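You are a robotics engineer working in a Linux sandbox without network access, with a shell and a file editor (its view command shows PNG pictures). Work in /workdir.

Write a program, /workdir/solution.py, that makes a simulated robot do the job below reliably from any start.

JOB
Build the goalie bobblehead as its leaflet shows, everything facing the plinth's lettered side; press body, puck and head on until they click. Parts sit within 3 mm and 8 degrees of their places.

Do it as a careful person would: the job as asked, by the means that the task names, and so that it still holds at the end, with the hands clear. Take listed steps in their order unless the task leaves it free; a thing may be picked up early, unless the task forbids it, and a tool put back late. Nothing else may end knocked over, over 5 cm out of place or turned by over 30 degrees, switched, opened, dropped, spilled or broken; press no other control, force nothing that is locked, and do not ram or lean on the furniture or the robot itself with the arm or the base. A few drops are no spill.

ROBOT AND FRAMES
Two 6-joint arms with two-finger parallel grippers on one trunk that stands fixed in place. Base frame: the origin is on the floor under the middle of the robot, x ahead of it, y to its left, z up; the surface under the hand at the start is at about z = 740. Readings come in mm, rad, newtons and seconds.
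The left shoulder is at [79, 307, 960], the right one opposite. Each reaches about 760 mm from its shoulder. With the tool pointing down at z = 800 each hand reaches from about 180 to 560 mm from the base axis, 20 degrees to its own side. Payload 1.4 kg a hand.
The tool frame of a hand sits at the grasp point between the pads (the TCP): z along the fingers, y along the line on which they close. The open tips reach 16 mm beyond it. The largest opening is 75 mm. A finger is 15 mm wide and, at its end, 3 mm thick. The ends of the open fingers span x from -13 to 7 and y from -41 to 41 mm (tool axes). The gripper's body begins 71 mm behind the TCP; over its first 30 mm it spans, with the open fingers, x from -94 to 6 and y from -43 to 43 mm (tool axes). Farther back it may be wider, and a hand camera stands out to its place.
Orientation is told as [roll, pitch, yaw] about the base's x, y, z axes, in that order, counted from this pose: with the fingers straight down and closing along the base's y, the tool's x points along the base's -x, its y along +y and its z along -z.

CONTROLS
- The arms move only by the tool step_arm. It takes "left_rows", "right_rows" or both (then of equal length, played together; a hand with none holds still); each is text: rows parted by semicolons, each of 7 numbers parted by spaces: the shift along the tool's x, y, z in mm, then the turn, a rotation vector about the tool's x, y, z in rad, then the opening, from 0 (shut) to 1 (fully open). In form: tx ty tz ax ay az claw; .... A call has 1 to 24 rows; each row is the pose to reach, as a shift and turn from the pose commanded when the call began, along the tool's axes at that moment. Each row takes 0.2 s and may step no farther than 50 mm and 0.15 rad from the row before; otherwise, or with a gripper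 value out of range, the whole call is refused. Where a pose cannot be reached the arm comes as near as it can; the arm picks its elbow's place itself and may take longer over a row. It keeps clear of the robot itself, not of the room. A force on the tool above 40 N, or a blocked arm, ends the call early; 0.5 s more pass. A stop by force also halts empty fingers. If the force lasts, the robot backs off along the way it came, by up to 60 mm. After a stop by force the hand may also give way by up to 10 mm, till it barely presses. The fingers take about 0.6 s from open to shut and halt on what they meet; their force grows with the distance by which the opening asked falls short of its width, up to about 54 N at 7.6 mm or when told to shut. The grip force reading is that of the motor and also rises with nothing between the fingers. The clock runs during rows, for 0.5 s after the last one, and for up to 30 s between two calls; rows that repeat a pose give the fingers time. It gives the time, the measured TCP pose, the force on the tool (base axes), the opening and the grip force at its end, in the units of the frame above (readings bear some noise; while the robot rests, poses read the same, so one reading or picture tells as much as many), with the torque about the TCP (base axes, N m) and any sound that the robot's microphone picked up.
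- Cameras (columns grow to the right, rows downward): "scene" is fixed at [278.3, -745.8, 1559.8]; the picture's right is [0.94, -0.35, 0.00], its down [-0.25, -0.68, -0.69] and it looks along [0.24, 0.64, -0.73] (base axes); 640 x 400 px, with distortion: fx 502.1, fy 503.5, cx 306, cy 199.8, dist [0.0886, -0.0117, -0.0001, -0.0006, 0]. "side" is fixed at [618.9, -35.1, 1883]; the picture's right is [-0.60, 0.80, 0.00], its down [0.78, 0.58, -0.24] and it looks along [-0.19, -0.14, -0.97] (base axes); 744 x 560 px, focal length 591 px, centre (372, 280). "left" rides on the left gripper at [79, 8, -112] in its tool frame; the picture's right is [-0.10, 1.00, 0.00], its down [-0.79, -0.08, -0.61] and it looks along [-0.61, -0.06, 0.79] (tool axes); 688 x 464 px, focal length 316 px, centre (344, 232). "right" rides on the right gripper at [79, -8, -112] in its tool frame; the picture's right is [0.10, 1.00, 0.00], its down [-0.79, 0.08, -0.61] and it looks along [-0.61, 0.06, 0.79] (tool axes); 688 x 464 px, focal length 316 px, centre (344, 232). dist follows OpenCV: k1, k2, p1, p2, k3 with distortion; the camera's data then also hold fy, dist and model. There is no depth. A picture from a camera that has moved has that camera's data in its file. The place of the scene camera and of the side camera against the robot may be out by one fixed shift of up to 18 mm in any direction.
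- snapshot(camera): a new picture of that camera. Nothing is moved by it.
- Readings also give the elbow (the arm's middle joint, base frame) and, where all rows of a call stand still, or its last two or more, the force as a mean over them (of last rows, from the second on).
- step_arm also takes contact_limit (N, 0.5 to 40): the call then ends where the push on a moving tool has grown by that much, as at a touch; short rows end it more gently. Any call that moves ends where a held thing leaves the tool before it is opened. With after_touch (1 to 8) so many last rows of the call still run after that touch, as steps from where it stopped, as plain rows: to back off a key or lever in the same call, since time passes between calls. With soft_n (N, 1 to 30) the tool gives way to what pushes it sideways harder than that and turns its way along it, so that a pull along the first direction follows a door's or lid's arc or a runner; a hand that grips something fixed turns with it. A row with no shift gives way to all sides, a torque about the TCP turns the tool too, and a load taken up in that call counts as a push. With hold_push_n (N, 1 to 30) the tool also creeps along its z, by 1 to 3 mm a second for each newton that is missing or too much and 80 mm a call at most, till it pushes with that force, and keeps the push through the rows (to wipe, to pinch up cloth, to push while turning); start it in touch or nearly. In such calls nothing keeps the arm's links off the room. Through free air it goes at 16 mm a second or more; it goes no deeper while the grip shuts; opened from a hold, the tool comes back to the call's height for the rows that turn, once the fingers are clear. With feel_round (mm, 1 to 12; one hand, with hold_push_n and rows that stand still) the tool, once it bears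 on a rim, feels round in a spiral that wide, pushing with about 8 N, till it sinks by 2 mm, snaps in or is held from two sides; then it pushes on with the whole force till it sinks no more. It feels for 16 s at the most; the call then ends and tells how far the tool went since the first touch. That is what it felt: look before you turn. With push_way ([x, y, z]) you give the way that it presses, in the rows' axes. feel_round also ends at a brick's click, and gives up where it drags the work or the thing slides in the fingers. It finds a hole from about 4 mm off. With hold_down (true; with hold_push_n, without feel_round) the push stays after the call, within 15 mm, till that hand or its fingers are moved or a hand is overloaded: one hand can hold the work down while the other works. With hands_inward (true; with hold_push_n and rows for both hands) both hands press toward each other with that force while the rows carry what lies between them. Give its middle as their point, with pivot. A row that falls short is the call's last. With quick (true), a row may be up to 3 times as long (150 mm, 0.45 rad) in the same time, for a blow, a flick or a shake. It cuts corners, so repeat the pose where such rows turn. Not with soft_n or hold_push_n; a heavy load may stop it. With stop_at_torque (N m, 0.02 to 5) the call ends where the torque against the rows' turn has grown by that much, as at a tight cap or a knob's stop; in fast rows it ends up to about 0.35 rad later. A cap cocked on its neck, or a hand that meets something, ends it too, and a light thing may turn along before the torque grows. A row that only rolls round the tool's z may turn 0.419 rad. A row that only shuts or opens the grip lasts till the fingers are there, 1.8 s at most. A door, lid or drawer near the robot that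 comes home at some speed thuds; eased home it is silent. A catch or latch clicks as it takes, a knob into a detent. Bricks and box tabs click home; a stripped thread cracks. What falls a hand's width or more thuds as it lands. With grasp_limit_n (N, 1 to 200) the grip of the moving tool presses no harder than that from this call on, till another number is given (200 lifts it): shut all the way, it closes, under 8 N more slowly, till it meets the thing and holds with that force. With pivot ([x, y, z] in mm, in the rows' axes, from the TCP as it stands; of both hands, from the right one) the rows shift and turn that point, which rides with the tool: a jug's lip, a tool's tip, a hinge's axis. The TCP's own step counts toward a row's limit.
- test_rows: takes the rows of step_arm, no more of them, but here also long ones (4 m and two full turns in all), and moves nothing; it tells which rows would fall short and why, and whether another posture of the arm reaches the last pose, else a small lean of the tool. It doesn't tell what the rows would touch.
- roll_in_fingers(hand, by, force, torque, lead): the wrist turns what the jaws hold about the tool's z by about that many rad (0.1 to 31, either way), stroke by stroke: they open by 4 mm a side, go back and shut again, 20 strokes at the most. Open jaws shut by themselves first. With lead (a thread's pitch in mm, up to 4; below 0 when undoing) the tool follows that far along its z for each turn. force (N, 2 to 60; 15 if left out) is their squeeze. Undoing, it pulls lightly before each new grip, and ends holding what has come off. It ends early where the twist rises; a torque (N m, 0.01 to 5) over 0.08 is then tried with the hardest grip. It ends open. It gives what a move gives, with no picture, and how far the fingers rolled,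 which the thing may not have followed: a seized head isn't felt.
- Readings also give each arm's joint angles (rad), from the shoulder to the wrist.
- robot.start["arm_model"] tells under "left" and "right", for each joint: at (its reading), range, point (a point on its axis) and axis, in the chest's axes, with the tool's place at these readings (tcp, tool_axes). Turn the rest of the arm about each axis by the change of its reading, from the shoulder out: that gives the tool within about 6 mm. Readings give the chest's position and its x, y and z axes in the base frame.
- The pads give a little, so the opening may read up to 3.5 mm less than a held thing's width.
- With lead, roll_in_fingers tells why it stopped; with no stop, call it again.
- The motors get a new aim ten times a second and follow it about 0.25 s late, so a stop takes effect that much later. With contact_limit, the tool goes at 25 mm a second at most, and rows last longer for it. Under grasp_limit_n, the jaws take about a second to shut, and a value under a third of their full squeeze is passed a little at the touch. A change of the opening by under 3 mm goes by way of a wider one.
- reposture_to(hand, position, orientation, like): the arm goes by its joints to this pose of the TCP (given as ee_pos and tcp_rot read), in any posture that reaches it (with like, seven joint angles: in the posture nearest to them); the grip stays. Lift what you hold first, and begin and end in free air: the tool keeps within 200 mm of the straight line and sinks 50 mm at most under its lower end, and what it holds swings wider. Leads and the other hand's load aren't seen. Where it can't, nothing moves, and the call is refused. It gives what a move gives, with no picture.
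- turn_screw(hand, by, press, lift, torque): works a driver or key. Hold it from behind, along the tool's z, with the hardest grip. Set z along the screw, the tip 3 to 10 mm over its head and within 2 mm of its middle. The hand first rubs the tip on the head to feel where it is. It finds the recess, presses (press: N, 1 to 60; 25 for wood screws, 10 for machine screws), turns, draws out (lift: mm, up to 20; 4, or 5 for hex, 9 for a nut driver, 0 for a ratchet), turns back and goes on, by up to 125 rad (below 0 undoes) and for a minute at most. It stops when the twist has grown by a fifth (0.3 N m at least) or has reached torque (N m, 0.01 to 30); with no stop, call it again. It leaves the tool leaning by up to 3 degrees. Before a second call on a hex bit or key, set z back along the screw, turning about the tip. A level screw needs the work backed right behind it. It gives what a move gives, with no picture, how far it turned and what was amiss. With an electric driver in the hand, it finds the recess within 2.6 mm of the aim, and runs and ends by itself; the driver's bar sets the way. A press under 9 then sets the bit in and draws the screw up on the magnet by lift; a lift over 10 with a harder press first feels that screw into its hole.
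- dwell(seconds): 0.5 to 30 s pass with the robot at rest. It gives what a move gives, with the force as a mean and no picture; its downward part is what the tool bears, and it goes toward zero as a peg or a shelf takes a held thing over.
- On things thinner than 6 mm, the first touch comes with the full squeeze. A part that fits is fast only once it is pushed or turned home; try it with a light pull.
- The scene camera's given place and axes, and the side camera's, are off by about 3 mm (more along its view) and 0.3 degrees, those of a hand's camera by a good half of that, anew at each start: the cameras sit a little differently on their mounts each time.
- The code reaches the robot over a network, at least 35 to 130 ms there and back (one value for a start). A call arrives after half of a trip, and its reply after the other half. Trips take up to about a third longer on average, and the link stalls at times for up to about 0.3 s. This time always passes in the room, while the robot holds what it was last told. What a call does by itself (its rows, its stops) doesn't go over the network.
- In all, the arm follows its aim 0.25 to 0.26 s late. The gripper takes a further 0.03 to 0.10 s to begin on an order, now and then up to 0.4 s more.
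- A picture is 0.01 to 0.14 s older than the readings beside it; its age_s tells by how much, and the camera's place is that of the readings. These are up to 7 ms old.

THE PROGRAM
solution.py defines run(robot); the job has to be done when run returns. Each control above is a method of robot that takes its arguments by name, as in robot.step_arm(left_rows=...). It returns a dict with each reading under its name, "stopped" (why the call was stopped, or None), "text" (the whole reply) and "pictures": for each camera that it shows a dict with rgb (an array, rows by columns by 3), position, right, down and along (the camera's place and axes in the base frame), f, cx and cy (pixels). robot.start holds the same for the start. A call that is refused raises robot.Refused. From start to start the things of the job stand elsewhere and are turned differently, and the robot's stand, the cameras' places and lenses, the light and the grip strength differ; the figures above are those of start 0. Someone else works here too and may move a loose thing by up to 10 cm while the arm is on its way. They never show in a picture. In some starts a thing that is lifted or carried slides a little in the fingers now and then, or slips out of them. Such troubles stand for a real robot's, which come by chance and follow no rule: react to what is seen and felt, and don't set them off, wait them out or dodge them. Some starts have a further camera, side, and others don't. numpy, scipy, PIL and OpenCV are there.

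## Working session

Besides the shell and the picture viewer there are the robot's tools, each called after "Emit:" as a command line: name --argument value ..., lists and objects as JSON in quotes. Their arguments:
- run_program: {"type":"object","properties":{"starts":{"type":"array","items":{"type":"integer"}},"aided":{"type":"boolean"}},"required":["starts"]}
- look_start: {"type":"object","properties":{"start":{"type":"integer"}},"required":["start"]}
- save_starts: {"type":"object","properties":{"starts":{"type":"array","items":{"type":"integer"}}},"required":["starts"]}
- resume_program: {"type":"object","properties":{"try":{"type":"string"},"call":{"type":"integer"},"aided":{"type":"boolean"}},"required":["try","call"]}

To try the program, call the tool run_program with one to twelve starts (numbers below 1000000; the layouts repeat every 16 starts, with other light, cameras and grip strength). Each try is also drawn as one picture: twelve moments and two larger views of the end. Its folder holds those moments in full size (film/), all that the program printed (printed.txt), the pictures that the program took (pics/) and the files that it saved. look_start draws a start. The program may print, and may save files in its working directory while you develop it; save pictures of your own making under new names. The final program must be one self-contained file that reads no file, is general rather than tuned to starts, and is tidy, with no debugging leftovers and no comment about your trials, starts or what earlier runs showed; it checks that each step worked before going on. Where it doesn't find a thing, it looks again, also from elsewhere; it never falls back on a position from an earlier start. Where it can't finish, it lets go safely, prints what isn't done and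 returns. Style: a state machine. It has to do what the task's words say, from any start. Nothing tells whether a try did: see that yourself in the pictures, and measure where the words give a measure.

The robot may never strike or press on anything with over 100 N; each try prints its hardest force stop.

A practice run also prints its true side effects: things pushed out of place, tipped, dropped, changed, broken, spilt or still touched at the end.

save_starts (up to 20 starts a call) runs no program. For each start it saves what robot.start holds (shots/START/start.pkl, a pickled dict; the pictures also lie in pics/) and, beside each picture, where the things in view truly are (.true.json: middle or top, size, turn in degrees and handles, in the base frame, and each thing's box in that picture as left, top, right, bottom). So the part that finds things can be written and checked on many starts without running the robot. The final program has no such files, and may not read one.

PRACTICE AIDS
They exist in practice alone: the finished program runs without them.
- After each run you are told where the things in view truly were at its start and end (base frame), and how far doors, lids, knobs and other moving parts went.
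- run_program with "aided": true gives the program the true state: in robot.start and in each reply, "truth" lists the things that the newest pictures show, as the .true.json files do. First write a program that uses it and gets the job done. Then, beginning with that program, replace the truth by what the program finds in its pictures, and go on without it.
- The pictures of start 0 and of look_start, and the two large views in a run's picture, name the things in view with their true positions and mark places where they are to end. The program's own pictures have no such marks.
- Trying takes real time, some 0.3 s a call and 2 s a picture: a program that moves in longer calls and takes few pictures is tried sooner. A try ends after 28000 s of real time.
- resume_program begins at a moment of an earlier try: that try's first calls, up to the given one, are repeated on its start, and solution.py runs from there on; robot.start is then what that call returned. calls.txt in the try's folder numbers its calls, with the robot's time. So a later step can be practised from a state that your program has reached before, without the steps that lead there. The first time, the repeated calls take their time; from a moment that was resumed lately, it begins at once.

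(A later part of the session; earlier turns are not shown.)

```bash
cd /workdir && ls && cat build.sh && wc -l src/*.py && cat dev/drop.py && ls runs | tail -20
```

```text
__pycache__
brief.sh
build.sh
dev
ev.sh
log.sh
pics
runs
shots
solution.py
src
start0
sum.sh
#!/bin/bash
cd /workdir; cat src/*.py > solution.py; for f in "$@"; do cat dev/$f.py >> solution.py; done; python3 -m py_compile solution.py && wc -l solution.py
   221 src/a_geo.py
    77 src/b_models.py
   256 src/c_vision.py
    94 src/e_kin.py
   163 src/f_belief.py
   101 src/g_arm.py
   160 src/h_room.py
   224 src/i_plan.py
   236 src/j_sight.py
   161 src/k_skills.py
   521 src/l_job.py
  2214 total

# ---- development harness: lets parts fall on purpose, to practise the recovery
DROP_PARTS = ['backdrop']; DROP_KINDS = ('lift', 'carry'); STOP_AFTER = 'backdrop'
DROP = dict(armed=None, done=set(), rng=None, kind={})
_getattr = Spy.__getattr__
def _ga(s, name):
    call = _getattr(s, name)
    if name != 'step_arm': return call
    def step(**k):
        key = [n for n in k if n.endswith('_rows')][0]; rows = [r.split() for r in k[key].split(';')]
        if DROP['armed'] is None or len(rows) < 7 or not s.job.holding or not key.startswith(s.job.leg.side): return call(**k)
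        n = min(int(DROP['armed'] * len(rows)), 17, len(rows) - 3); DROP['armed'] = None; part = s.job.leg.part; DROP['done'].add(part)
        wide = '%.3f' % min(1, (s.job.arm.width + 14) / 75)
        rows = rows[:n] + [r[:6] + [wide] for r in (rows[n], rows[n + 1], rows[n + 1], rows[n + 1])] + [rows[n + 1][:6] + ['0']] * 3
        r = dict(call(**{key: ';'.join(map(' '.join, rows))})); r['stopped'] = 'DROPPED %s (%s)' % (part, DROP['kind'][part]); return r
    return step
Spy.__getattr__ = _ga
def _wrap(name, kind, lo, hi):
    f = getattr(Job, name)
    def g(self):
        if DROP['rng'] is None:
            DROP['rng'] = np.random.default_rng(int(self.robot.start['pictures']['left']['rgb'].sum()))
            DROP['kind'] = {p: DROP['rng'].choice(DROP_KINDS) for p in SEATS}
        part = self.leg.part
        if part in DROP_PARTS and part not in DROP['done'] and DROP['kind'][part] == kind and self.leg.seat.depth: DROP['armed'] = DROP['rng'].uniform(lo, hi)
        try: return f(self)
        finally: DROP['armed'] = None
    g.__name__ = name; setattr(Job, name, g)
_wrap('grasp', 'lift', .4, .8); _wrap('carry', 'carry', .25, .8)
_rel = Job.release
def release(self):
    part, seated = self.leg.part, self.leg.seat.base in ('plinth', 'body'); nxt = _rel(self)
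    if seated: self.troubles = 0
    return self.finish if seated and part == STOP_AFTER else nxt
Job.release = release
029_start50
029_start51
029_start52
029_start53
029_start54
029_start55
030_start56
030_start57
030_start58
030_start59
030_start60
030_start61
030_start62
030_start79
031_start50
031_start59
031_start61
032_start51
032_start56
032_start59
```

```bash
cd /workdir && cat src/l_job.py
```

```text
# ---------------------------------------------------------------- the job

OVERVIEW = np.array([0.0, -0.3, 1.72, 1.48, 0, 0])
OFF_TABLE = (1e4, 0)    # where the rest is kept, with its parts, till it has been found
PATIENCE = 24    # so many steps may fail before the job is given up
MOST_LEGS = 45    # and so often may a part be taken up


def next_aim(eye, misses):
    """The likeliest place of a seat's mouth about the one that is seen from the direction `eye`.

    Sight errs most along its own line. A miss tells where the mouth is not, and how high its rim lies.
    """
    places = np.stack(np.meshgrid(*[np.linspace(-4, 4, 25)] * 3), -1).reshape(-1, 3)
    odds = np.exp(-0.5 * (places @ inv(0.9 ** 2 * np.eye(3) + 1.6 ** 2 * np.outer(eye, eye)) * places).sum(1))
    for miss in misses:
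        odds *= 1 - 0.8 * np.exp(-0.5 * ((places - miss)[:, :2] ** 2).sum(1) / 0.8 ** 2)
        odds *= np.exp(-0.5 * (places[:, 2] - min(miss[2], 1.5) - 0.3) ** 2 / len(misses))
    return places[odds.argmax()] * [1, 1, 0]


def within(centre, radius):
    """The odds of places on the table, for a thing that should be about that near to a centre."""
    return lambda places: np.exp(-(np.linalg.norm(places - centre[:2], axis=-1) / radius) ** 6)


class Job(Skills):
    """The state machine. A state is a method that does its step, checks it and returns the next state."""

    def __init__(self, robot):
        super().__init__(robot)
        self.todo = list(SEATS)
        self.measures = {}    # for each part that is on, how well it was seen to sit
        self.reviewed = self.mended = False
        self.legs = self.troubles = 0
        self.failures = []    # grips that went wrong
        self.refuted = []    # places where a thing was looked for in vain
        self.upset = False    # whether a part may have fallen
        self.first_ground, self.last_places = None, {}

        # The leg under way: whose camera watches it, where the part has missed its seat and how deep it has sunk.
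        self.leg, self.eye, self.misses, self.sunk = None, None, [], np.inf
        self.setbacks = self.snaps_before = 0

    def run(self):
        state = self.start
        while state:
            try:
                state = state()
            except (Trouble, self.robot.Refused, ValueError) as trouble:    # the last comes from a degenerate fit
                print(f'{state.__name__}: {trouble}')
                self.troubles += 1
                state = self.recover if self.troubles < PATIENCE + 3 else self.finish

    @property
    def arm(self):
        return self.arms[self.leg.side]

    @property
    def holding(self):
        return bool(self.leg and self.held(self.arm))

    @property
    def lost(self):
        return [name for name in SHAPES if self.doubts[name] >= LOST]

    @property
    def unchecked(self):
        return [part for part in SEATS if part not in self.todo and part not in self.measures]

    # ---- finding the things

    def start(self):
        for arm in self.arms.values():
            self.park(arm)
            self.calibrate(arm)
        return self.survey

    def survey(self):
        """Looks over the whole table, for the things that are lost and for what else stands on it."""
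        sights, variation = [], 0.2 * np.sin(2.4 * self.troubles)
        for side, arm in self.arms.items():
            for azimuth in (0.45, -0.1, -0.65):
                self.travel(arm, OVERVIEW + [SIDES[side] * (azimuth + variation), 0, 0, 0, 0, 0])
                sights.append(Sight(side, arm.joints, self.picture(arm)))
                self.tint[side] = np.median([sight.view.tint for sight in sights if sight.side == side], axis=0)
        for part in self.unchecked:
            self.dismiss(part)
        for name in self.belief.things():
            if self.belief.parent[name] == 'world' and not still_there(self.belief, sights, name):
                self.doubts[name] = LOST
        if 'rest' in self.lost and 'rest' in self.belief.things():
            for part in self.belief.family('rest')[1:]:
                self.lose(part)
        for part in set(self.lost) & set(SEATS) & set(self.belief.things()):
            self.lose(part)
        for name in self.lost:
            self.find(name, sights)
        self.ground = Ground(self.belief, [(s.view, as_at(self.belief, s).pose(s.side + ' camera')) for s in sights])
        self.first_ground = self.first_ground or self.ground
        return self.choose

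    def lose(self, part):
        self.last_places[part] = self.belief.middle(part)
        self.belief.forget(part)
        self.doubts[part], self.upset = LOST, True

    def odds(self, name, near):
        """The odds of places for a thing: less where others are, where it was looked for in vain, and far from
        where it was lost; least where something else stood from the first."""
        taken = [self.belief.middle(other) for other in self.belief.things()
                 if self.belief.root(other) != name and other not in self.lost]
        taken += [place for other, place in self.refuted if other == name]

        def odds_of_place(places):
            odds = near(places) * np.min([1 - 0.5 * within(place, 40)(places) for place in taken], axis=0, initial=1)
            if name in self.last_places:
                odds = odds * (0.4 + 0.6 * within(self.last_places[name], 250)(places))
            return odds * (0.05 + 0.95 * self.first_ground.bare(places) if self.first_ground else 1)

        return odds_of_place

    def find(self, name, sights):
        """Searches the pictures of a survey for a thing."""
        if name == 'rest' and name not in self.belief.things():
            self.belief.put(name, 'world', stand(*OFF_TABLE, 0), 0)
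            for part, seat in IN_REST.items():
                self.belief.put(part, name, seat.pose, doubt(0.5, 0.3, 0.015, 0.005))
        near = within(np.zeros(2), 1000) if name == 'plinth' else within(self.belief.middle('plinth'), 600)
        found = search(self.belief, sights, name, self.odds(name, near), self.upset)
        if not found or found[0][0].score < 0.3:
            self.upset = True
            raise Trouble(f'the {name} is nowhere to be seen')
        self.belief, self.doubts[name] = joined(self.belief, found, name), GLIMPSED

    def inspect(self, name):
        """Looks at a thing from near by. If its place is in doubt, it is searched for round about."""
        root, arm = self.belief.root(name), self.approach(name)
        view = self.search_near(arm, root) if self.doubts[root] else self.look(arm, name)
        if name == 'puck':
            self.belief = right_way_up(self.belief, view, arm.side + ' camera')

    def search_near(self, arm, name):
        place, sight = self.belief.middle(name), Sight(arm.side, arm.joints, self.picture(arm))
        found = search(self.belief, [sight], name, self.odds(name, within(place, 190)), self.upset)
        if not found or found[0][0].score < SEEN[name] + 0.05:
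            self.refuted += [(name, place)] * (self.doubts[name] == LOST - 1)
            raise self.not_seen(arm, name)
        self.belief, self.doubts[name] = joined(self.belief, found, name), 0
        return sight.view

    # ---- taking a part

    def choose(self):
        """Plans the next leg: of the leaflet's next part, or of a later one that stands in its way."""
        self.leg, self.eye, self.misses, self.setbacks = None, None, [], 0
        if self.troubles >= PATIENCE or self.legs >= MOST_LEGS:
            return self.finish
        if self.ground is None or self.lost:
            return self.survey
        if self.doubts['plinth']:
            self.inspect('plinth')
        if self.unchecked:
            return self.verify
        if not self.todo:
            return self.finish if self.reviewed else self.review
        if self.todo[0] == 'puck' and self.clicks_missing(['body']) > 0 and not self.mended:
            return self.mend
        part = self.todo[0]
        self.inspect(part)
        planner = Planner(self.belief, self.ground, self.failures)
        leg = planner.leg(part)
        blocker, swept = planner.in_the_way(leg, part, [name for name in self.todo[1:] if name not in IN_REST])
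        if blocker:
            self.inspect(blocker)
            leg = Planner(self.belief, self.ground, self.failures).leg(blocker, vacate=swept) or leg
        if not leg:
            self.troubles += 2
            leg = planner.leg(part, anyhow=True)
        if not leg:
            self.ground = None
            raise Trouble(f'no grip brings the {part} to its place')
        self.leg, self.legs = leg, self.legs + 1
        if leg.part == 'puck':
            self.belief = self.belief.with_loose('puck', leg.start, 2, 0.03)
        return self.reach

    def reach(self):
        """Brings the open fingers round the part, looking at it again on the way."""
        arm, grip, part = self.arm, self.leg.grip, self.leg.part
        scale = np.diag(1 / np.array([2, min(1.2, (grip.opening - grip.width) / 6), 2, 0.02, 0.04, 0.02]))

        def tips():
            return apply(self.belief.pose(part) @ grip.hand, hand_spheres(grip.opening)[:, :3])[:, 2].min() - TABLE

        def goal(step):
            return shift(z=max(0, 4 - tips())) @ self.belief.pose(part) @ grip.hand @ grip.path[step]

        def astray():
            self.look(arm, part)
            return self.miss(arm, np.eye(4), goal(-1))[:3]

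        arm.fingers(grip.opening)
        self.travel(arm, self.belief.posture(arm.side, goal(0)))
        self.look(arm, part)
        self.slide(arm, goal(1))
        self.look(arm, part)
        for step in range(1, len(grip.path)):
            if step > 1:
                self.slide(arm, goal(step), 8)
            self.steer(arm, np.eye(4), goal(step), scale)
        miss = astray()
        tip_against_part = grip.way @ grip.hand[:3, :3] @ miss >= 9
        if 4 < np.linalg.norm(miss) < 16 and not tip_against_part:
            self.steer(arm, np.eye(4), goal(-1), scale)
            miss = astray()
        if np.linalg.norm(miss) > 10:
            raise Trouble(f'the {part} is not between the fingers')
        if tips() < 3:
            self.lower(arm, np.eye(4), 8)
        return self.grasp if part in self.todo else self.reseat

    def gripped(self):
        width = self.leg.grip.width
        return max(width - 8, 2) < self.arm.width < width + 8

    def check_grip(self):
        if not self.gripped():
            raise Trouble(f'the {self.leg.part} is not in the fingers as it should be')

    def grasp(self):
        """Shuts the fingers, lifts the part and measures how it sits in them."""
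        arm, part = self.arm, self.leg.part
        arm.fingers(0)
        self.check_grip()
        self.snaps_before, self.sunk, axis = arm.snaps, np.inf, self.belief.pose(part)[:3, 2]
        self.belief.attach(part, arm.side)
        self.belief.loosen(part, [0.7, 1.5, 0.7, 0.03, 0.025, 0.03], inv(self.belief.local[part]))
        self.belief.loosen(part, doubt(0, 0, 0.03, 0))    # the fingers may have tipped it on its foot
        self.slide(arm, shift(*lift(part) * (axis if axis[2] > 0.95 else UP)) @ self.belief.pose(arm.side))
        self.check_grip()
        self.look(arm, part)
        return self.carry if self.leg.seat.depth else self.set_down

    # ---- putting a part on

    def mouth(self, height=0.0):
        """The part's pose when it is that high over the mouth of its seat."""
        seat = self.leg.seat
        return shift(z=seat.depth + height) @ self.belief.pose(seat.base) @ seat.pose

    def height(self):
        return (self.belief.pose(self.leg.part) - self.mouth())[2, 3]

    def hand_for(self, T):
        """The pose of the hand that gives the held part this pose."""
        return T @ self.belief.pose(self.leg.side, self.leg.part)

    def watch(self):
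        """Measures the held part against what it goes on."""
        if self.eye is not self.arm:
            self.look(self.arm, self.leg.part, trust=0.1)
        self.look(self.eye, self.leg.part, self.leg.seat.base, trust=0.1)

    def carry(self):
        """Brings the part near its seat. The other hand's camera watches if its own cannot, or has not done well."""
        arm, leg, other = self.arm, self.leg, self.arms[OTHER[self.leg.side]]
        watched = blind(self.belief, arm.side, self.belief.pose(arm.side, leg.part)) or self.setbacks % 3 == 2
        back = shift(z=25) if watched else shift(*(-45 * leg.grip.way * [1, 1, 0] + 35 * UP))
        self.eye = arm
        self.travel(arm, self.belief.posture(arm.side, self.hand_for(self.mouth() @ back)))
        self.check_grip()
        if watched:
            cost, q = self.vantage(other, leg.seat.base, alone=False)
            if cost < 20:
                self.travel(other, q, alone=False)
                self.eye = other
        self.look(self.eye, leg.seat.base, leg.part, trust=0.07)
        return self.align

    def align(self):
        """Steers the part to where a turn of the shoulder alone lowers it into its seat."""
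        arm, part, across = self.arm, self.leg.part, 0.55
        self.slide(arm, self.hand_for(self.mouth(12)))
        scale = np.diag(1 / doubt(across, 2, 0.035, across / SHAPES[part].high[0]))
        for _ in range(4):
            self.check_grip()
            self.watch()
            point = self.belief.local[part]
            arc = (adjoint(inv(point)) @ LINKAGE.jacobian(arm.q))[:3, 1]
            scale[:2, 2] = -arc[:2] / arc[2] / across
            aim = next_aim(unit(self.belief.pose(self.eye.side + ' camera', part)[:3, 3]), self.misses)
            if self.steer(arm, point, self.mouth() @ shift(*(aim + 4.5 * arc / arc[2])), scale):
                break
        return self.insert

    def seated(self):
        seat = self.leg.seat
        if self.leg.part not in self.todo:
            return True
        if seat.clicks:
            return self.arm.snaps > self.snaps_before and self.height() < 10 - seat.depth
        return -seat.depth - 4 < self.sunk < -0.55 * seat.depth

    def clicks_missing(self, parts):
        """How many of these parts have not clicked, or have popped loose again, by what was heard."""
        return sum(SEATS[part].clicks for part in parts) - sum(arm.snaps - arm.pops for arm in self.arms.values())

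    def firmest(self):
        """The most force that the part may be pressed with at its present height."""
        seat = self.leg.seat
        if self.seated():
            return 24 if seat.clicks else 4 * (self.sunk > 2 - seat.depth)
        if not -seat.depth - 4 < self.sunk < -1.8:
            return 4
        return 24 if seat.clicks and self.sunk < 9 - seat.depth else 8

    def insert(self):
        """Sinks the part by small steps. It presses harder only once it is seen to have gone in."""
        arm, part, seat, force = self.arm, self.leg.part, self.leg.seat, 2
        parts = [name for name in SEATS if name == part or name not in self.todo]
        self.lower(arm, self.belief.local[part], self.height() + 2.5)
        landing = (inv(self.mouth()) @ self.belief.pose(part))[:3, 3]
        for _ in range(30):
            before = self.height()
            self.press(arm, part, self.mouth(max(before - 3, -seat.depth - 1)), force)
            self.check_grip()
            if seat.clicks and self.seated() and self.clicks_missing(parts) <= 0:
                break
            if before - self.height() < 1:
                self.watch()
                self.sunk = self.height()
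                if force == 2:
                    landing[2] = self.sunk
                force += 2 if force < 8 else 4
                if force > self.firmest():
                    break
        arm.relax()
        if self.seated():
            return self.release
        self.misses, self.sunk = [*self.misses, landing], np.inf
        if len(self.misses) % 4 == 0 or abs(landing[2]) > 2.5:
            raise Trouble(f'the {part} does not go into its seat')
        self.slide(arm, shift(z=12 - self.height()) @ self.belief.pose(arm.side))
        return self.align

    def set_down(self):
        """Puts the part on the table, lowering it till it rests there."""
        arm, point = self.arm, self.belief.local[self.leg.part]
        self.travel(arm, self.belief.posture(arm.side, self.hand_for(self.mouth(30))))
        if self.gripped() and not self.doubts[self.leg.part]:
            self.look(arm, self.leg.part)
            point = self.belief.local[self.leg.part]
        self.slide(arm, self.hand_for(self.mouth(10)))
        self.steer(arm, point, self.mouth(8), np.diag(1 / np.array([5, 5, 5, 0.03, 0.03, 0.06])))
        self.lower(arm, point, self.height() + 15)
        arm.relax()
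        return self.release

    def back_off(self):
        arm, grip = self.arm, self.leg.grip
        arm.fingers(grip.opening)
        self.slide(arm, self.belief.pose(arm.side) @ grip.path[0])

    def release(self):
        part, seat = self.leg.part, self.leg.seat
        if seat.depth:
            self.belief.put(part, seat.base, seat.pose, doubt(0.7, 0.5, 0.03, 0.03))
            self.todo = [name for name in self.todo if name != part]
            self.measures.pop(part, None)
        else:
            self.belief = self.belief.with_loose(part, seat.pose, 5, 0.1)
        self.doubts[part] = 0 if seat.depth or standing(seat.pose) else MISSED
        self.back_off()
        return self.verify if seat.depth else self.choose

    # ---- checking the work

    def measure(self, part, view, camera):
        """Measures a part against its seat in a picture, and notes the result if it is within the bounds."""
        seat, belief = SEATS[part], self.belief.moved()
        belief.put(part, seat.base, seat.pose, doubt(1, 2, 0.04, 0.04))
        score, belief = find_again(belief, view, camera, part)
        off = untwist(inv(seat.pose) @ belief.local[part])
        distance, angle = np.linalg.norm(off[:3]), np.degrees(np.linalg.norm(off[3:]))
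        if score >= SEEN[part] and distance < 3 and angle < 8:
            self.belief, self.doubts[part] = belief, 0
            self.measures[part] = f'{distance:.1f} mm and {angle:.1f} degrees from its place'

    def dismiss(self, part):
        """Gives up a part that was not seen in its place. If it has no click to vouch for it, it is done again."""
        self.doubts[part] = 0
        if SEATS[part].clicks:
            self.measures[part] = 'clicked on, but not seen to be within 3 mm and 8 degrees of its place'
        else:
            self.todo = [name for name in SEATS if name == part or name in self.todo]
            self.lose(part)

    def verify(self):
        """Measures the parts that have been put on; one that seems amiss is looked at from elsewhere."""
        arm, self.leg, self.eye = self.eye, None, None
        arm = arm or self.approach(self.unchecked[0])
        view = self.look(arm, 'plinth')
        for part in self.unchecked:
            self.measure(part, view, arm.side + ' camera')
        for part in self.unchecked:
            self.bad_views.append(self.belief.pose(arm.side + ' camera')[:3, 3])
            self.doubts[part] += 1
            if self.doubts[part] == LOST:
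                self.dismiss(part)
        return self.choose

    def mend(self):
        """Plans to take hold of the body where it stands, for it was heard to pop loose."""
        self.mended = True
        self.inspect('body')
        self.leg = Planner(self.belief, self.ground, self.failures).leg('body')
        return self.reach if self.leg and self.leg.seat.depth else self.choose

    def reseat(self):
        """Presses the body till it clicks again."""
        arm, self.eye = self.arm, self.arm
        arm.fingers(0)
        self.check_grip()
        self.belief.attach('body', arm.side)
        for force in range(4, 25, 4):
            if self.clicks_missing(['body']) > 0:
                self.press(arm, 'body', self.mouth(-self.leg.seat.depth - 1), force)
        arm.relax()
        return self.release

    def review(self):
        """Has all parts measured once more, now that the last one is on."""
        self.measures, self.reviewed, self.eye = {}, True, self.approach('body')
        return self.verify

    # ---- when a step has failed

    def recover(self):
        """Gets the hand clear of the work, with the part if it is still held and not yet in its seat."""
        if not self.leg:
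            return self.choose
        arm, part = self.arm, self.leg.part
        self.setbacks += 1
        if not self.holding:
            if not self.doubts[self.belief.root(part)]:
                self.failures.append((part, arm.side, self.leg.grip.hand.tolist()))
                if part in self.todo:    # the fingers may have knocked it over
                    self.belief.attach(part, 'world')
                    self.doubts[part], self.upset = MISSED, True
            return self.withdraw
        if arm.width < 2:
            self.lose(part)
            return self.withdraw
        if self.leg.seat.depth and np.linalg.norm((self.belief.pose(part) - self.mouth())[:2, 3]) < 10:
            if self.seated():
                arm.relax()
                return self.release
            self.slide(arm, shift(z=max(30 - self.height(), 5)) @ self.belief.pose(arm.side))
        if not self.leg.seat.depth and self.setbacks > 2:
            return self.let_go
        if self.troubles >= PATIENCE or self.lost or not self.gripped() or self.setbacks > 5:
            return self.abandon
        return self.regauge

    def withdraw(self):
        with contextlib.suppress(Trouble):
            self.back_off()
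        return self.choose

    def regauge(self):
        """Measures the held part anew, with the bare table behind it, and its base; then plans on from there."""
        arm, leg = self.arm, self.leg
        self.inspect('plinth')
        before, slip = self.belief.local[leg.part], np.array([0.5, 0.2, 0.5, 0.01, 0.035, 0.01])
        self.belief.loosen(leg.part, slip * (1 + self.doubts[leg.part]), inv(before))
        view = self.look(arm, leg.part, trust=0.02)
        if leg.part == 'puck':
            self.belief = right_way_up(self.belief, view, arm.side + ' camera')
        if np.linalg.norm((self.belief.local[leg.part] - before)[:3, 3]) > 1.5:
            self.misses = []
        grip = leg.grip._replace(hand=inv(self.belief.local[leg.part]))
        self.leg = Planner(self.belief, self.ground, self.failures).leg(leg.part, held=(arm.side, grip)) or leg
        return self.carry if self.leg.seat.depth else self.set_down

    def abandon(self):
        """Chooses the nearest free spot of the table for the held part, as it hangs, to begin afresh with it."""
        part, T = self.leg.part, self.belief.pose(self.leg.part)
        spots = self.ground.spots(self.belief.scene('world', [name for name in self.belief.things() if name != part]))
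        if not len(spots):
            return self.let_go
        x, y, _ = spots[np.linalg.norm(spots - T[:3, 3], axis=1).argmin()]
        lay = SHAPES[part].lying(-T[2, :3])
        self.failures.append((part, self.leg.side, self.leg.grip.hand.tolist()))
        self.leg = self.leg._replace(seat=on_table(stand(x, y, heading(T @ inv(lay))) @ lay))
        self.doubts[part], self.upset = MISSED, True
        return self.set_down

    def let_go(self):
        """Lowers the hand till what it holds rests on something, and leaves it there."""
        with contextlib.suppress(Trouble, self.robot.Refused):
            self.lower(self.arm, np.eye(4), 150)
        self.lose(self.leg.part)
        return self.withdraw

    def finish(self):
        """Lets go of what may still be held, takes the hands away and reports."""
        steps = [self.let_go, self.withdraw] if self.holding else []
        for step in steps + [functools.partial(self.park, arm) for arm in self.arms.values()]:
            with contextlib.suppress(Trouble, self.robot.Refused):
                step()
        for part in SEATS:
            print(f'{part}:', 'not done' if part in self.todo else self.measures.get(part, 'put on, but not measured'))
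        if self.clicks_missing(set(SEATS) - set(self.todo)) > 0:
            print('not done: a part has popped loose and has not clicked again')


def run(robot):
    Job(robot).run()
```

```bash
cd /workdir && ./build.sh && cp solution.py dev/solution_v3_clean.txt && rm -rf dev/src_v3 && cp -r src dev/src_v3 && grep -n "open(\|Spy\|truth\|pickle" solution.py; sed -n 1,60p solution.py
```

```text
2214 solution.py
"""Builds the goalie bobblehead: backdrop, body, stick, puck and head, in the leaflet's order.

The hand cameras fit solid models of the parts to their pictures. A Kalman filter joins these
fits with the arms' readings, so it knows the parts, the grips and the arms' own errors together.
A state machine plans a grip for each part, steers it over its seat by sight and presses it home.
Lengths are in mm, angles in rad. A part's x runs to its viewer's right, y to its back, z up.
"""
import contextlib
import copy
import functools
import itertools
from collections import namedtuple

import cv2
import numpy as np
from scipy import ndimage
from scipy.spatial import Delaunay
from scipy.spatial.distance import cdist
from scipy.spatial.transform import Rotation

TABLE = 740.0
UP = np.array([0.0, 0.0, 1.0])


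class Trouble(Exception):
    """A step did not work."""


# ---------------------------------------------------------------- poses

def unit(v):
    return v / np.maximum(np.linalg.norm(v, axis=-1, keepdims=True), 1e-12)


def shift(x=0.0, y=0.0, z=0.0):
    x, y, z = np.broadcast_arrays(x, y, z)
    T = np.tile(np.eye(4), x.shape + (1, 1))
    T[..., :3, 3] = np.stack([x, y, z], -1)
    return T


def turn(axis, angle):
    i, j = {'x': (1, 2), 'y': (2, 0), 'z': (0, 1)}[axis]
    T = np.tile(np.eye(4), np.shape(angle) + (1, 1))
    T[..., i, i] = T[..., j, j] = np.cos(angle)
    T[..., j, i] = np.sin(angle)
    T[..., i, j] = -np.sin(angle)
    return T


def pose(position, rotation):
    T = shift(*position)
    T[:3, :3] = Rotation.from_matrix(rotation).as_matrix()
    return T


def inv(T):
    return np.linalg.inv(T)
```

Emit:
run_program --starts '[100,101,102,103,104,105,106,107]'

```text
start 100: the program ran to its end; ended at 509 s after 240 calls; force stops 0; side effects: none; picture: runs/033_start100/film.png
truly, at the start (base frame, mm): backdrop board middle [489.0, -525.0, 791.0], turned -58.0 degrees; goalie stick middle [434.0, -438.0, 787.0], turned -58.0 degrees; goalie body middle [484.0, -336.0, 786.0], turned 41.0 degrees; tiny puck middle [529.0, -82.0, 745.0], turned -40.0 degrees; polar bear head middle [325.0, -126.0, 772.0], turned -31.0 degrees; yellow button cap middle [480.0, 120.0, 749.0], turned -90.0 degrees; blue battery middle [480.0, 188.0, 765.0], turned -90.0 degrees; bobblehead plinth middle [505.0, -200.0, 752.0], turned -90.0 degrees; battery cover middle [560.0, 100.0, 758.0], turned -90.0 degrees; slotted rest middle [464.0, -485.0, 748.0], turned -58.0 degrees; neck spring middle [481.0, -332.0, 855.0],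 turned to -0.0 degrees (shut 0.0, open 10.0); blue battery middle [545.0, 188.0, 765.0], turned -90.0 degrees; thumb nut middle [480.0, 250.0, 747.0], turned -90.0 degrees; thumb nut middle [545.0, 250.0, 747.0], turned -90.0 degrees
truly, at the end (base frame, mm): backdrop board middle [538.0, -200.0, 791.0], turned -90.0 degrees; goalie stick middle [474.0, -189.0, 789.0], turned -91.0 degrees; goalie body middle [499.0, -200.0, 798.0], turned -90.0 degrees; tiny puck middle [475.0, -233.0, 763.0], turned -41.0 degrees; polar bear head middle [503.0, -200.0, 884.0], turned -1.0 degrees; slotted rest middle [463.0, -485.0, 748.0], turned -58.0 degrees; neck spring middle [505.0, -200.0, 866.0], turned to 1.2 degrees (shut 0.0, open 10.0); goal light base middle [520.0, 437.0, 769.0], turned -90.0 degrees; thumb nut middle [480.0, 250.0, 747.0], turned -90.0 degrees; bulb rest middle [485.0, 635.0, 749.0], turned -90.0 degrees; blue battery middle [480.0, 188.0, 765.0], turned -90.0 degrees; bobblehead plinth middle [504.0, -200.0, 752.0], turned -90.0 degrees
truly, parts that move: neck spring turns from 0 (shut) to 10 (open) degrees: -0 at the start, -3.3 to 1.8 on the way, 1.2 at the end
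backdrop: 0.8 mm and 0.3 degrees from its place
body: 0.6 mm and 0.6 degrees from its place
stick: 2.5 mm and 1.2 degrees from its place
puck: 0.8 mm and 0.8 degrees from its place
head: 0.5 mm and 0.6 degrees from its place

start 101: the program ran to its end; ended at 448 s after 210 calls; force stops 0; side effects: none; picture: runs/033_start101/film.png
truly, at the start (base frame, mm): backdrop board middle [409.0, -460.0, 791.0], turned -73.0 degrees; goalie stick middle [379.0, -361.0, 787.0], turned -73.0 degrees; goalie body middle [497.0, 14.0, 786.0], turned -103.0 degrees; tiny puck middle [384.0, -273.0, 745.0], turned 56.0 degrees; polar bear head middle [537.0, -275.0, 772.0], turned -30.0 degrees; neck spring middle [502.0, 13.0, 855.0], turned to -0.0 degrees (shut 0.0, open 10.0); slotted rest middle [395.0, -414.0, 748.0], turned -73.0 degrees; bobblehead plinth middle [505.0, -150.0, 752.0], turned -90.0 degrees; yellow button cap middle [480.0, 170.0, 749.0], turned -90.0 degrees; blue battery middle [480.0, 238.0, 765.0], turned -90.0 degrees; battery cover middle [560.0, 150.0, 758.0], turned -90.0 degrees; blue battery middle [545.0, 238.0, 765.0], turned -90.0 degrees; thumb nut middle [480.0, 300.0, 747.0], turned -90.0 degrees
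truly, at the end (base frame, mm): backdrop board middle [538.0, -151.0, 791.0], turned -90.0 degrees; goalie stick middle [473.0, -140.0, 789.0], turned -90.0 degrees; goalie body middle [498.0, -151.0, 798.0], turned -90.0 degrees; tiny puck middle [474.0, -184.0, 763.0], turned 147.0 degrees; polar bear head middle [502.0, -151.0, 883.0], turned 0.0 degrees; slotted rest middle [395.0, -415.0, 748.0], turned -74.0 degrees; goal light base middle [520.0, 487.0, 769.0], turned -90.0 degrees; thumb nut middle [480.0, 300.0, 747.0], turned -90.0 degrees; neck spring middle [504.0, -151.0, 866.0], turned to 1.1 degrees (shut 0.0, open 10.0); blue battery middle [480.0, 238.0, 765.0], turned -90.0 degrees; thumb nut middle [545.0, 300.0, 747.0], turned -90.0 degrees
truly, parts that move: neck spring turns from 0 (shut) to 10 (open) degrees: -0 at the start, -3.3 to 2.2 on the way, 1.1 at the end
backdrop: 0.9 mm and 0.2 degrees from its place
body: 0.3 mm and 0.9 degrees from its place
stick: 1.9 mm and 0.8 degrees from its place
puck: 0.3 mm and 1.2 degrees from its place
head: 0.8 mm and 1.2 degrees from its place

start 102: the program ran to its end; ended at 500 s after 236 calls; force stops 0; side effects: none; picture: runs/033_start102/film.png
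truly, at the start (base frame, mm): backdrop board middle [545.0, -475.0, 791.0], turned -108.0 degrees; goalie stick middle [576.0, -376.0, 787.0], turned -108.0 degrees; goalie body middle [407.0, -173.0, 786.0], turned 158.0 degrees; tiny puck middle [447.0, 47.0, 745.0], turned 65.0 degrees; polar bear head middle [454.0, -326.0, 772.0], turned 19.0 degrees; neck spring middle [405.0, -178.0, 855.0], turned to -0.0 degrees (shut 0.0, open 10.0); yellow button cap middle [530.0, 120.0, 749.0], turned -90.0 degrees; blue battery middle [530.0, 188.0, 765.0], turned -90.0 degrees; slotted rest middle [559.0, -429.0, 748.0], turned -108.0 degrees; battery cover middle [610.0, 100.0, 758.0], turned -90.0 degrees; thumb nut middle [530.0, 250.0, 747.0], turned -90.0 degrees; bobblehead plinth middle [555.0, -200.0, 752.0], turned -90.0 degrees; blue battery middle [595.0, 188.0, 765.0], turned -90.0 degrees; thumb nut middle [595.0, 250.0, 747.0], turned -90.0 degrees
truly, at the end (base frame, mm): backdrop board middle [589.0, -200.0, 791.0], turned -90.0 degrees; goalie stick middle [524.0, -188.0, 789.0], turned -90.0 degrees; goalie body middle [549.0, -200.0, 798.0], turned -90.0 degrees; tiny puck middle [526.0, -233.0, 763.0], turned 51.0 degrees; polar bear head middle [554.0, -200.0, 883.0], turned 0.0 degrees; neck spring middle [555.0, -200.0, 866.0], turned to 0.9 degrees (shut 0.0, open 10.0); goal light base middle [570.0, 437.0, 769.0], turned -90.0 degrees; slotted rest middle [558.0, -429.0, 748.0], turned -108.0 degrees; thumb nut middle [530.0, 250.0, 747.0], turned -90.0 degrees
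truly, parts that move: neck spring turns from 0 (shut) to 10 (open) degrees: -0 at the start, -3.6 to 2.3 on the way, 0.9 at the end
backdrop: 1.0 mm and 0.2 degrees from its place
body: 0.3 mm and 0.5 degrees from its place
stick: 1.4 mm and 1.0 degrees from its place
puck: 0.1 mm and 0.3 degrees from its place
head: 0.7 mm and 0.9 degrees from its place

start 103: the program ran to its end; ended at 522 s after 246 calls; force stops 0; side effects: none; picture: runs/033_start103/film.png
truly, at the start (base frame, mm): backdrop board middle [307.0, -394.0, 791.0], turned -123.0 degrees; goalie stick middle [364.0, -307.0, 787.0], turned -123.0 degrees; goalie body middle [460.0, -253.0, 786.0], turned 105.0 degrees; tiny puck middle [414.0, 28.0, 745.0], turned -165.0 degrees; polar bear head middle [236.0, -170.0, 772.0], turned 12.0 degrees; slotted rest middle [333.0, -354.0, 748.0], turned -123.0 degrees; neck spring middle [454.0, -254.0, 855.0], turned to -0.0 degrees (shut 0.0, open 10.0); bobblehead plinth middle [405.0, -100.0, 752.0], turned -90.0 degrees; yellow button cap middle [380.0, 220.0, 749.0], turned -90.0 degrees; battery cover middle [460.0, 200.0, 758.0], turned -90.0 degrees; goalie bobblehead leaflet middle [636.0, -56.0, 873.0], turned -90.0 degrees; blue battery middle [380.0, 288.0, 765.0], turned -90.0 degrees; blue battery middle [445.0, 288.0, 765.0], turned -90.0 degrees
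truly, at the end (base frame, mm): backdrop board middle [438.0, -102.0, 791.0], turned -91.0 degrees; goalie stick middle [373.0, -90.0, 789.0], turned -91.0 degrees; goalie body middle [398.0, -101.0, 798.0], turned -90.0 degrees; tiny puck middle [374.0, -134.0, 763.0], turned -165.0 degrees; polar bear head middle [402.0, -101.0, 884.0], turned 0.0 degrees; slotted rest middle [333.0, -353.0, 748.0], turned -123.0 degrees; thumb nut middle [380.0, 350.0, 747.0], turned -90.0 degrees; blue battery middle [380.0, 288.0, 765.0], turned -90.0 degrees; goal light base middle [420.0, 537.0, 769.0], turned -90.0 degrees; thumb nut middle [445.0, 350.0, 747.0], turned -90.0 degrees; blue battery middle [445.0, 288.0, 765.0], turned -90.0 degrees; yellow button cap middle [380.0, 220.0, 749.0], turned -90.0 degrees; neck spring middle [404.0, -101.0, 866.0], turned to 0.9 degrees (shut 0.0, open 10.0); battery cover middle [460.0, 200.0, 758.0], turned -90.0 degrees; bulb rest middle [385.0, 735.0, 749.0], turned -90.0 degrees
truly, parts that move: neck spring turns from 0 (shut) to 10 (open) degrees: -0 at the start, -0.7 to 0.9 on the way, 0.9 at the end
backdrop: 0.6 mm and 1.2 degrees from its place
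body: 0.5 mm and 0.5 degrees from its place
stick: 0.5 mm and 0.4 degrees from its place
puck: 0.2 mm and 0.9 degrees from its place
head: 0.4 mm and 0.7 degrees from its place

start 104: the program ran to its end; ended at 694 s after 332 calls; force stops 0; side effects: none; picture: runs/033_start104/film.png
truly, at the start (base frame, mm): backdrop board middle [503.0, -487.0, 791.0], turned -83.0 degrees; goalie stick middle [492.0, -384.0, 787.0], turned -83.0 degrees; goalie body middle [486.0, -62.0, 786.0], turned -106.0 degrees; tiny puck middle [525.0, -153.0, 745.0], turned -179.0 degrees; polar bear head middle [511.0, 44.0, 772.0], turned 146.0 degrees; small sage tin middle [65.0, -612.0, 768.0], turned 180.0 degrees; neck spring middle [491.0, -63.0, 855.0], turned to -0.0 degrees (shut 0.0, open 10.0); small cherry jar middle [65.0, -522.0, 773.0], turned 180.0 degrees; chilling stone box middle [15.0, -692.0, 758.0], turned 180.0 degrees; slotted rest middle [498.0, -439.0, 748.0], turned -83.0 degrees; yellow button cap middle [580.0, 170.0, 749.0], turned -90.0 degrees; blue battery middle [580.0, 238.0, 765.0], turned -90.0 degrees; bobblehead plinth middle [605.0, -150.0, 752.0], turned -90.0 degrees; battery cover middle [660.0, 150.0, 758.0], turned -90.0 degrees
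truly, at the end (base frame, mm): backdrop board middle [639.0, -150.0, 791.0], turned -90.0 degrees; goalie stick middle [574.0, -138.0, 789.0], turned -90.0 degrees; goalie body middle [600.0, -150.0, 798.0], turned -90.0 degrees; tiny puck middle [576.0, -183.0, 763.0], turned -162.0 degrees; polar bear head middle [604.0, -150.0, 883.0], turned -1.0 degrees; small cherry jar middle [65.0, -522.0, 773.0], turned 180.0 degrees; small sage tin middle [65.0, -612.0, 768.0], turned 180.0 degrees; slotted rest middle [498.0, -438.0, 748.0], turned -84.0 degrees; chilling stone box middle [15.0, -692.0, 758.0], turned 180.0 degrees
truly, parts that move: neck spring turns from 0 (shut) to 10 (open) degrees: -0 at the start, -9.9 to 2 on the way, 1.1 at the end
reach: the head is not seen where it should be
backdrop: 0.7 mm and 0.4 degrees from its place
body: 0.6 mm and 0.3 degrees from its place
stick: 0.7 mm and 0.1 degrees from its place
puck: 0.8 mm and 1.1 degrees from its place
head: 0.6 mm and 1.2 degrees from its place

start 105: the program ran to its end; ended at 453 s after 219 calls; force stops 0; side effects: none; picture: runs/033_start105/film.png
truly, at the start (base frame, mm): backdrop board middle [546.0, -523.0, 791.0], turned -99.0 degrees; goalie stick middle [562.0, -421.0, 787.0], turned -99.0 degrees; goalie body middle [397.0, -146.0, 786.0], turned -17.0 degrees; tiny puck middle [521.0, -30.0, 745.0], turned -20.0 degrees; polar bear head middle [391.0, -328.0, 772.0], turned 30.0 degrees; thumb nut middle [530.0, 300.0, 747.0], turned -90.0 degrees; blue battery middle [530.0, 238.0, 765.0], turned -90.0 degrees; neck spring middle [399.0, -141.0, 855.0], turned to -0.0 degrees (shut 0.0, open 10.0); yellow button cap middle [530.0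, 170.0, 749.0], turned -90.0 degrees; goal light base middle [570.0, 487.0, 769.0], turned -90.0 degrees; thumb nut middle [595.0, 300.0, 747.0], turned -90.0 degrees; blue battery middle [595.0, 238.0, 765.0], turned -90.0 degrees; small cherry jar middle [15.0, -522.0, 773.0], turned 180.0 degrees; slotted rest middle [553.0, -476.0, 748.0], turned -99.0 degrees; battery cover middle [610.0, 150.0, 758.0], turned -90.0 degrees; small sage tin middle [15.0, -612.0, 768.0], turned 180.0 degrees
truly, at the end (base frame, mm): backdrop board middle [588.0, -151.0, 791.0], turned -90.0 degrees; goalie stick middle [523.0, -139.0, 789.0], turned -91.0 degrees; goalie body middle [548.0, -151.0, 798.0], turned -91.0 degrees; tiny puck middle [525.0, -183.0, 763.0], turned -20.0 degrees; polar bear head middle [553.0, -151.0, 883.0], turned -1.0 degrees; small cherry jar middle [15.0, -522.0, 773.0], turned 180.0 degrees; small sage tin middle [15.0, -612.0, 768.0], turned 180.0 degrees; mini ginger ale can middle [-85.0, -522.0, 784.0], turned 180.0 degrees; thumb nut middle [530.0, 300.0, 747.0], turned -90.0 degrees; slotted rest middle [552.0, -476.0, 748.0], turned -99.0 degrees; goal light base middle [570.0, 487.0, 769.0], turned -90.0 degrees; blue battery middle [530.0, 238.0, 765.0], turned -90.0 degrees
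truly, parts that move: neck spring turns from 0 (shut) to 10 (open) degrees: -0 at the start, -8.8 to 1.9 on the way, 1.1 at the end
backdrop: 0.5 mm and 0.4 degrees from its place
body: 0.4 mm and 0.6 degrees from its place
stick: 2.3 mm and 0.8 degrees from its place
puck: 0.2 mm and 0.6 degrees from its place
head: 0.9 mm and 1.0 degrees from its place

start 106: the program ran to its end; ended at 1224 s after 350 calls; force stops 0; side effects: none; picture: runs/033_start106/film.png
truly, at the start (base frame, mm): backdrop board middle [503.0, -459.0, 791.0], turned -51.0 degrees; goalie stick middle [438.0, -379.0, 787.0], turned -51.0 degrees; goalie body middle [509.0, -36.0, 786.0], turned -20.0 degrees; tiny puck middle [371.0, -153.0, 745.0], turned 17.0 degrees; polar bear head middle [338.0, -256.0, 772.0], turned -57.0 degrees; neck spring middle [511.0, -31.0, 855.0], turned to -0.0 degrees (shut 0.0, open 10.0); slotted rest middle [473.0, -422.0, 748.0], turned -51.0 degrees; yellow button cap middle [430.0, 120.0, 749.0], turned -90.0 degrees; bobblehead plinth middle [455.0, -200.0, 752.0], turned -90.0 degrees; blue battery middle [430.0, 188.0, 765.0], turned -90.0 degrees; battery cover middle [510.0, 100.0, 758.0], turned -90.0 degrees; blue battery middle [495.0, 188.0, 765.0], turned -90.0 degrees; thumb nut middle [430.0, 250.0, 747.0], turned -90.0 degrees; thumb nut middle [495.0, 250.0, 747.0], turned -90.0 degrees; goalie bobblehead leaflet middle [705.0, -329.0, 873.0], turned -89.0 degrees; small cherry jar middle [-85.0, -572.0, 773.0], turned 180.0 degrees
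truly, at the end (base frame, mm): backdrop board middle [403.0, -384.0, 805.0], turned -101.0 degrees; goalie stick middle [342.0, -359.0, 797.0], turned -101.0 degrees; goalie body middle [365.0, -378.0, 808.0], turned -101.0 degrees; tiny puck middle [342.0, -400.0, 765.0], turned 61.0 degrees; polar bear head middle [338.0, -256.0, 772.0], turned -57.0 degrees; neck spring middle [360.0, -387.0, 876.0], turned to -0.4 degrees (shut 0.0, open 10.0); bobblehead plinth middle [378.0, -373.0, 763.0], turned -101.0 degrees; goal light base middle [470.0, 437.0, 769.0], turned -90.0 degrees; slotted rest middle [472.0, -424.0, 748.0], turned -51.0 degrees; thumb nut middle [430.0, 250.0, 747.0], turned -90.0 degrees; blue battery middle [430.0, 188.0, 765.0], turned -90.0 degrees; bulb rest middle [435.0, 635.0, 749.0], turned -90.0 degrees; thumb nut middle [495.0, 250.0, 747.0], turned -90.0 degrees; blue battery middle [495.0, 188.0, 765.0], turned -90.0 degrees; lamp reflector middle [515.0, 635.0, 768.0], turned -90.0 degrees
truly, parts that move: neck spring turns from 0 (shut) to 10 (open) degrees: -0 at the start, -0.4 to 4.4 on the way, -0.4 at the end
carry: the puck is not seen where it should be
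insert: the puck does not go into its seat
recover: the right hand is held up
regauge: the plinth is not seen where it should be
regauge: the plinth is not seen where it should be
regauge: the plinth is not seen where it should be
choose: no camera gets near the plinth
choose: the plinth is not seen where it should be
choose: the plinth is not seen where it should be
choose: the plinth is not seen where it should be
choose: the plinth is not seen where it should be
choose: the plinth is not seen where it should be
choose: the plinth is not seen where it should be
choose: the plinth is not seen where it should be
choose: the plinth is not seen where it should be
choose: the plinth is not seen where it should be
choose: the plinth is not seen where it should be
choose: the plinth is not seen where it should be
choose: the plinth is not seen where it should be
choose: the plinth is not seen where it should be
choose: the plinth is not seen where it should be
choose: the plinth is not seen where it should be
choose: the plinth is not seen where it should be
choose: the plinth is not seen where it should be
backdrop: 0.2 mm and 0.1 degrees from its place
body: 0.7 mm and 0.4 degrees from its place
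stick: 0.8 mm and 0.5 degrees from its place
puck: not done
head: not done
not done: a part has popped loose and has not clicked again

start 107: the program ran to its end; ended at 633 s after 259 calls; force stops 0; side effects: none; picture: runs/033_start107/film.png
truly, at the start (base frame, mm): backdrop board middle [408.0, -442.0, 791.0], turned -73.0 degrees; goalie stick middle [378.0, -343.0, 787.0], turned -73.0 degrees; goalie body middle [505.0, -445.0, 786.0], turned -55.0 degrees; tiny puck middle [420.0, -87.0, 745.0], turned -3.0 degrees; polar bear head middle [425.0, -592.0, 772.0], turned 22.0 degrees; neck spring middle [509.0, -442.0, 855.0], turned to -0.0 degrees (shut 0.0, open 10.0); slotted rest middle [394.0, -396.0, 748.0], turned -73.0 degrees; bobblehead plinth middle [455.0, -200.0, 752.0], turned -90.0 degrees; yellow button cap middle [430.0, 120.0, 749.0], turned -90.0 degrees; blue battery middle [430.0, 188.0, 765.0], turned -90.0 degrees; battery cover middle [510.0, 100.0, 758.0], turned -90.0 degrees; blue battery middle [495.0, 188.0, 765.0], turned -90.0 degrees; thumb nut middle [430.0, 250.0, 747.0], turned -90.0 degrees; goalie bobblehead leaflet middle [694.0, -211.0, 873.0], turned -87.0 degrees; thumb nut middle [495.0, 250.0, 747.0], turned -90.0 degrees
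truly, at the end (base frame, mm): backdrop board middle [487.0, -201.0, 791.0], turned -90.0 degrees; goalie stick middle [422.0, -189.0, 789.0], turned -90.0 degrees; goalie body middle [448.0, -201.0, 798.0], turned -90.0 degrees; tiny puck middle [424.0, -234.0, 763.0], turned -112.0 degrees; polar bear head middle [452.0, -201.0, 883.0], turned 0.0 degrees; slotted rest middle [395.0, -397.0, 748.0], turned -73.0 degrees; neck spring middle [454.0, -201.0, 866.0], turned to 0.9 degrees (shut 0.0, open 10.0); goal light base middle [470.0, 437.0, 769.0], turned -90.0 degrees; thumb nut middle [430.0, 250.0, 747.0], turned -90.0 degrees; bulb rest middle [435.0, 635.0, 749.0], turned -90.0 degrees; blue battery middle [430.0, 188.0, 765.0], turned -90.0 degrees; bobblehead plinth middle [453.0, -201.0, 752.0], turned -90.0 degrees; thumb nut middle [495.0, 250.0, 747.0], turned -90.0 degrees; blue battery middle [495.0, 188.0, 765.0], turned -90.0 degrees
truly, parts that move: neck spring turns from 0 (shut) to 10 (open) degrees: -0 at the start, -2.3 to 1.4 on the way, 0.9 at the end
reach: the puck is not seen where it should be
set_down: the left arm was stopped: stopped in row 4 (left hand): the held thing left the tool; the commanded pose is now the measured one
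backdrop: 0.5 mm and 0.8 degrees from its place
body: 0.3 mm and 0.6 degrees from its place
stick: 0.9 mm and 0.5 degrees from its place
puck: 0.2 mm and 0.7 degrees from its place
head: 0.3 mm and 0.5 degrees from its place
```

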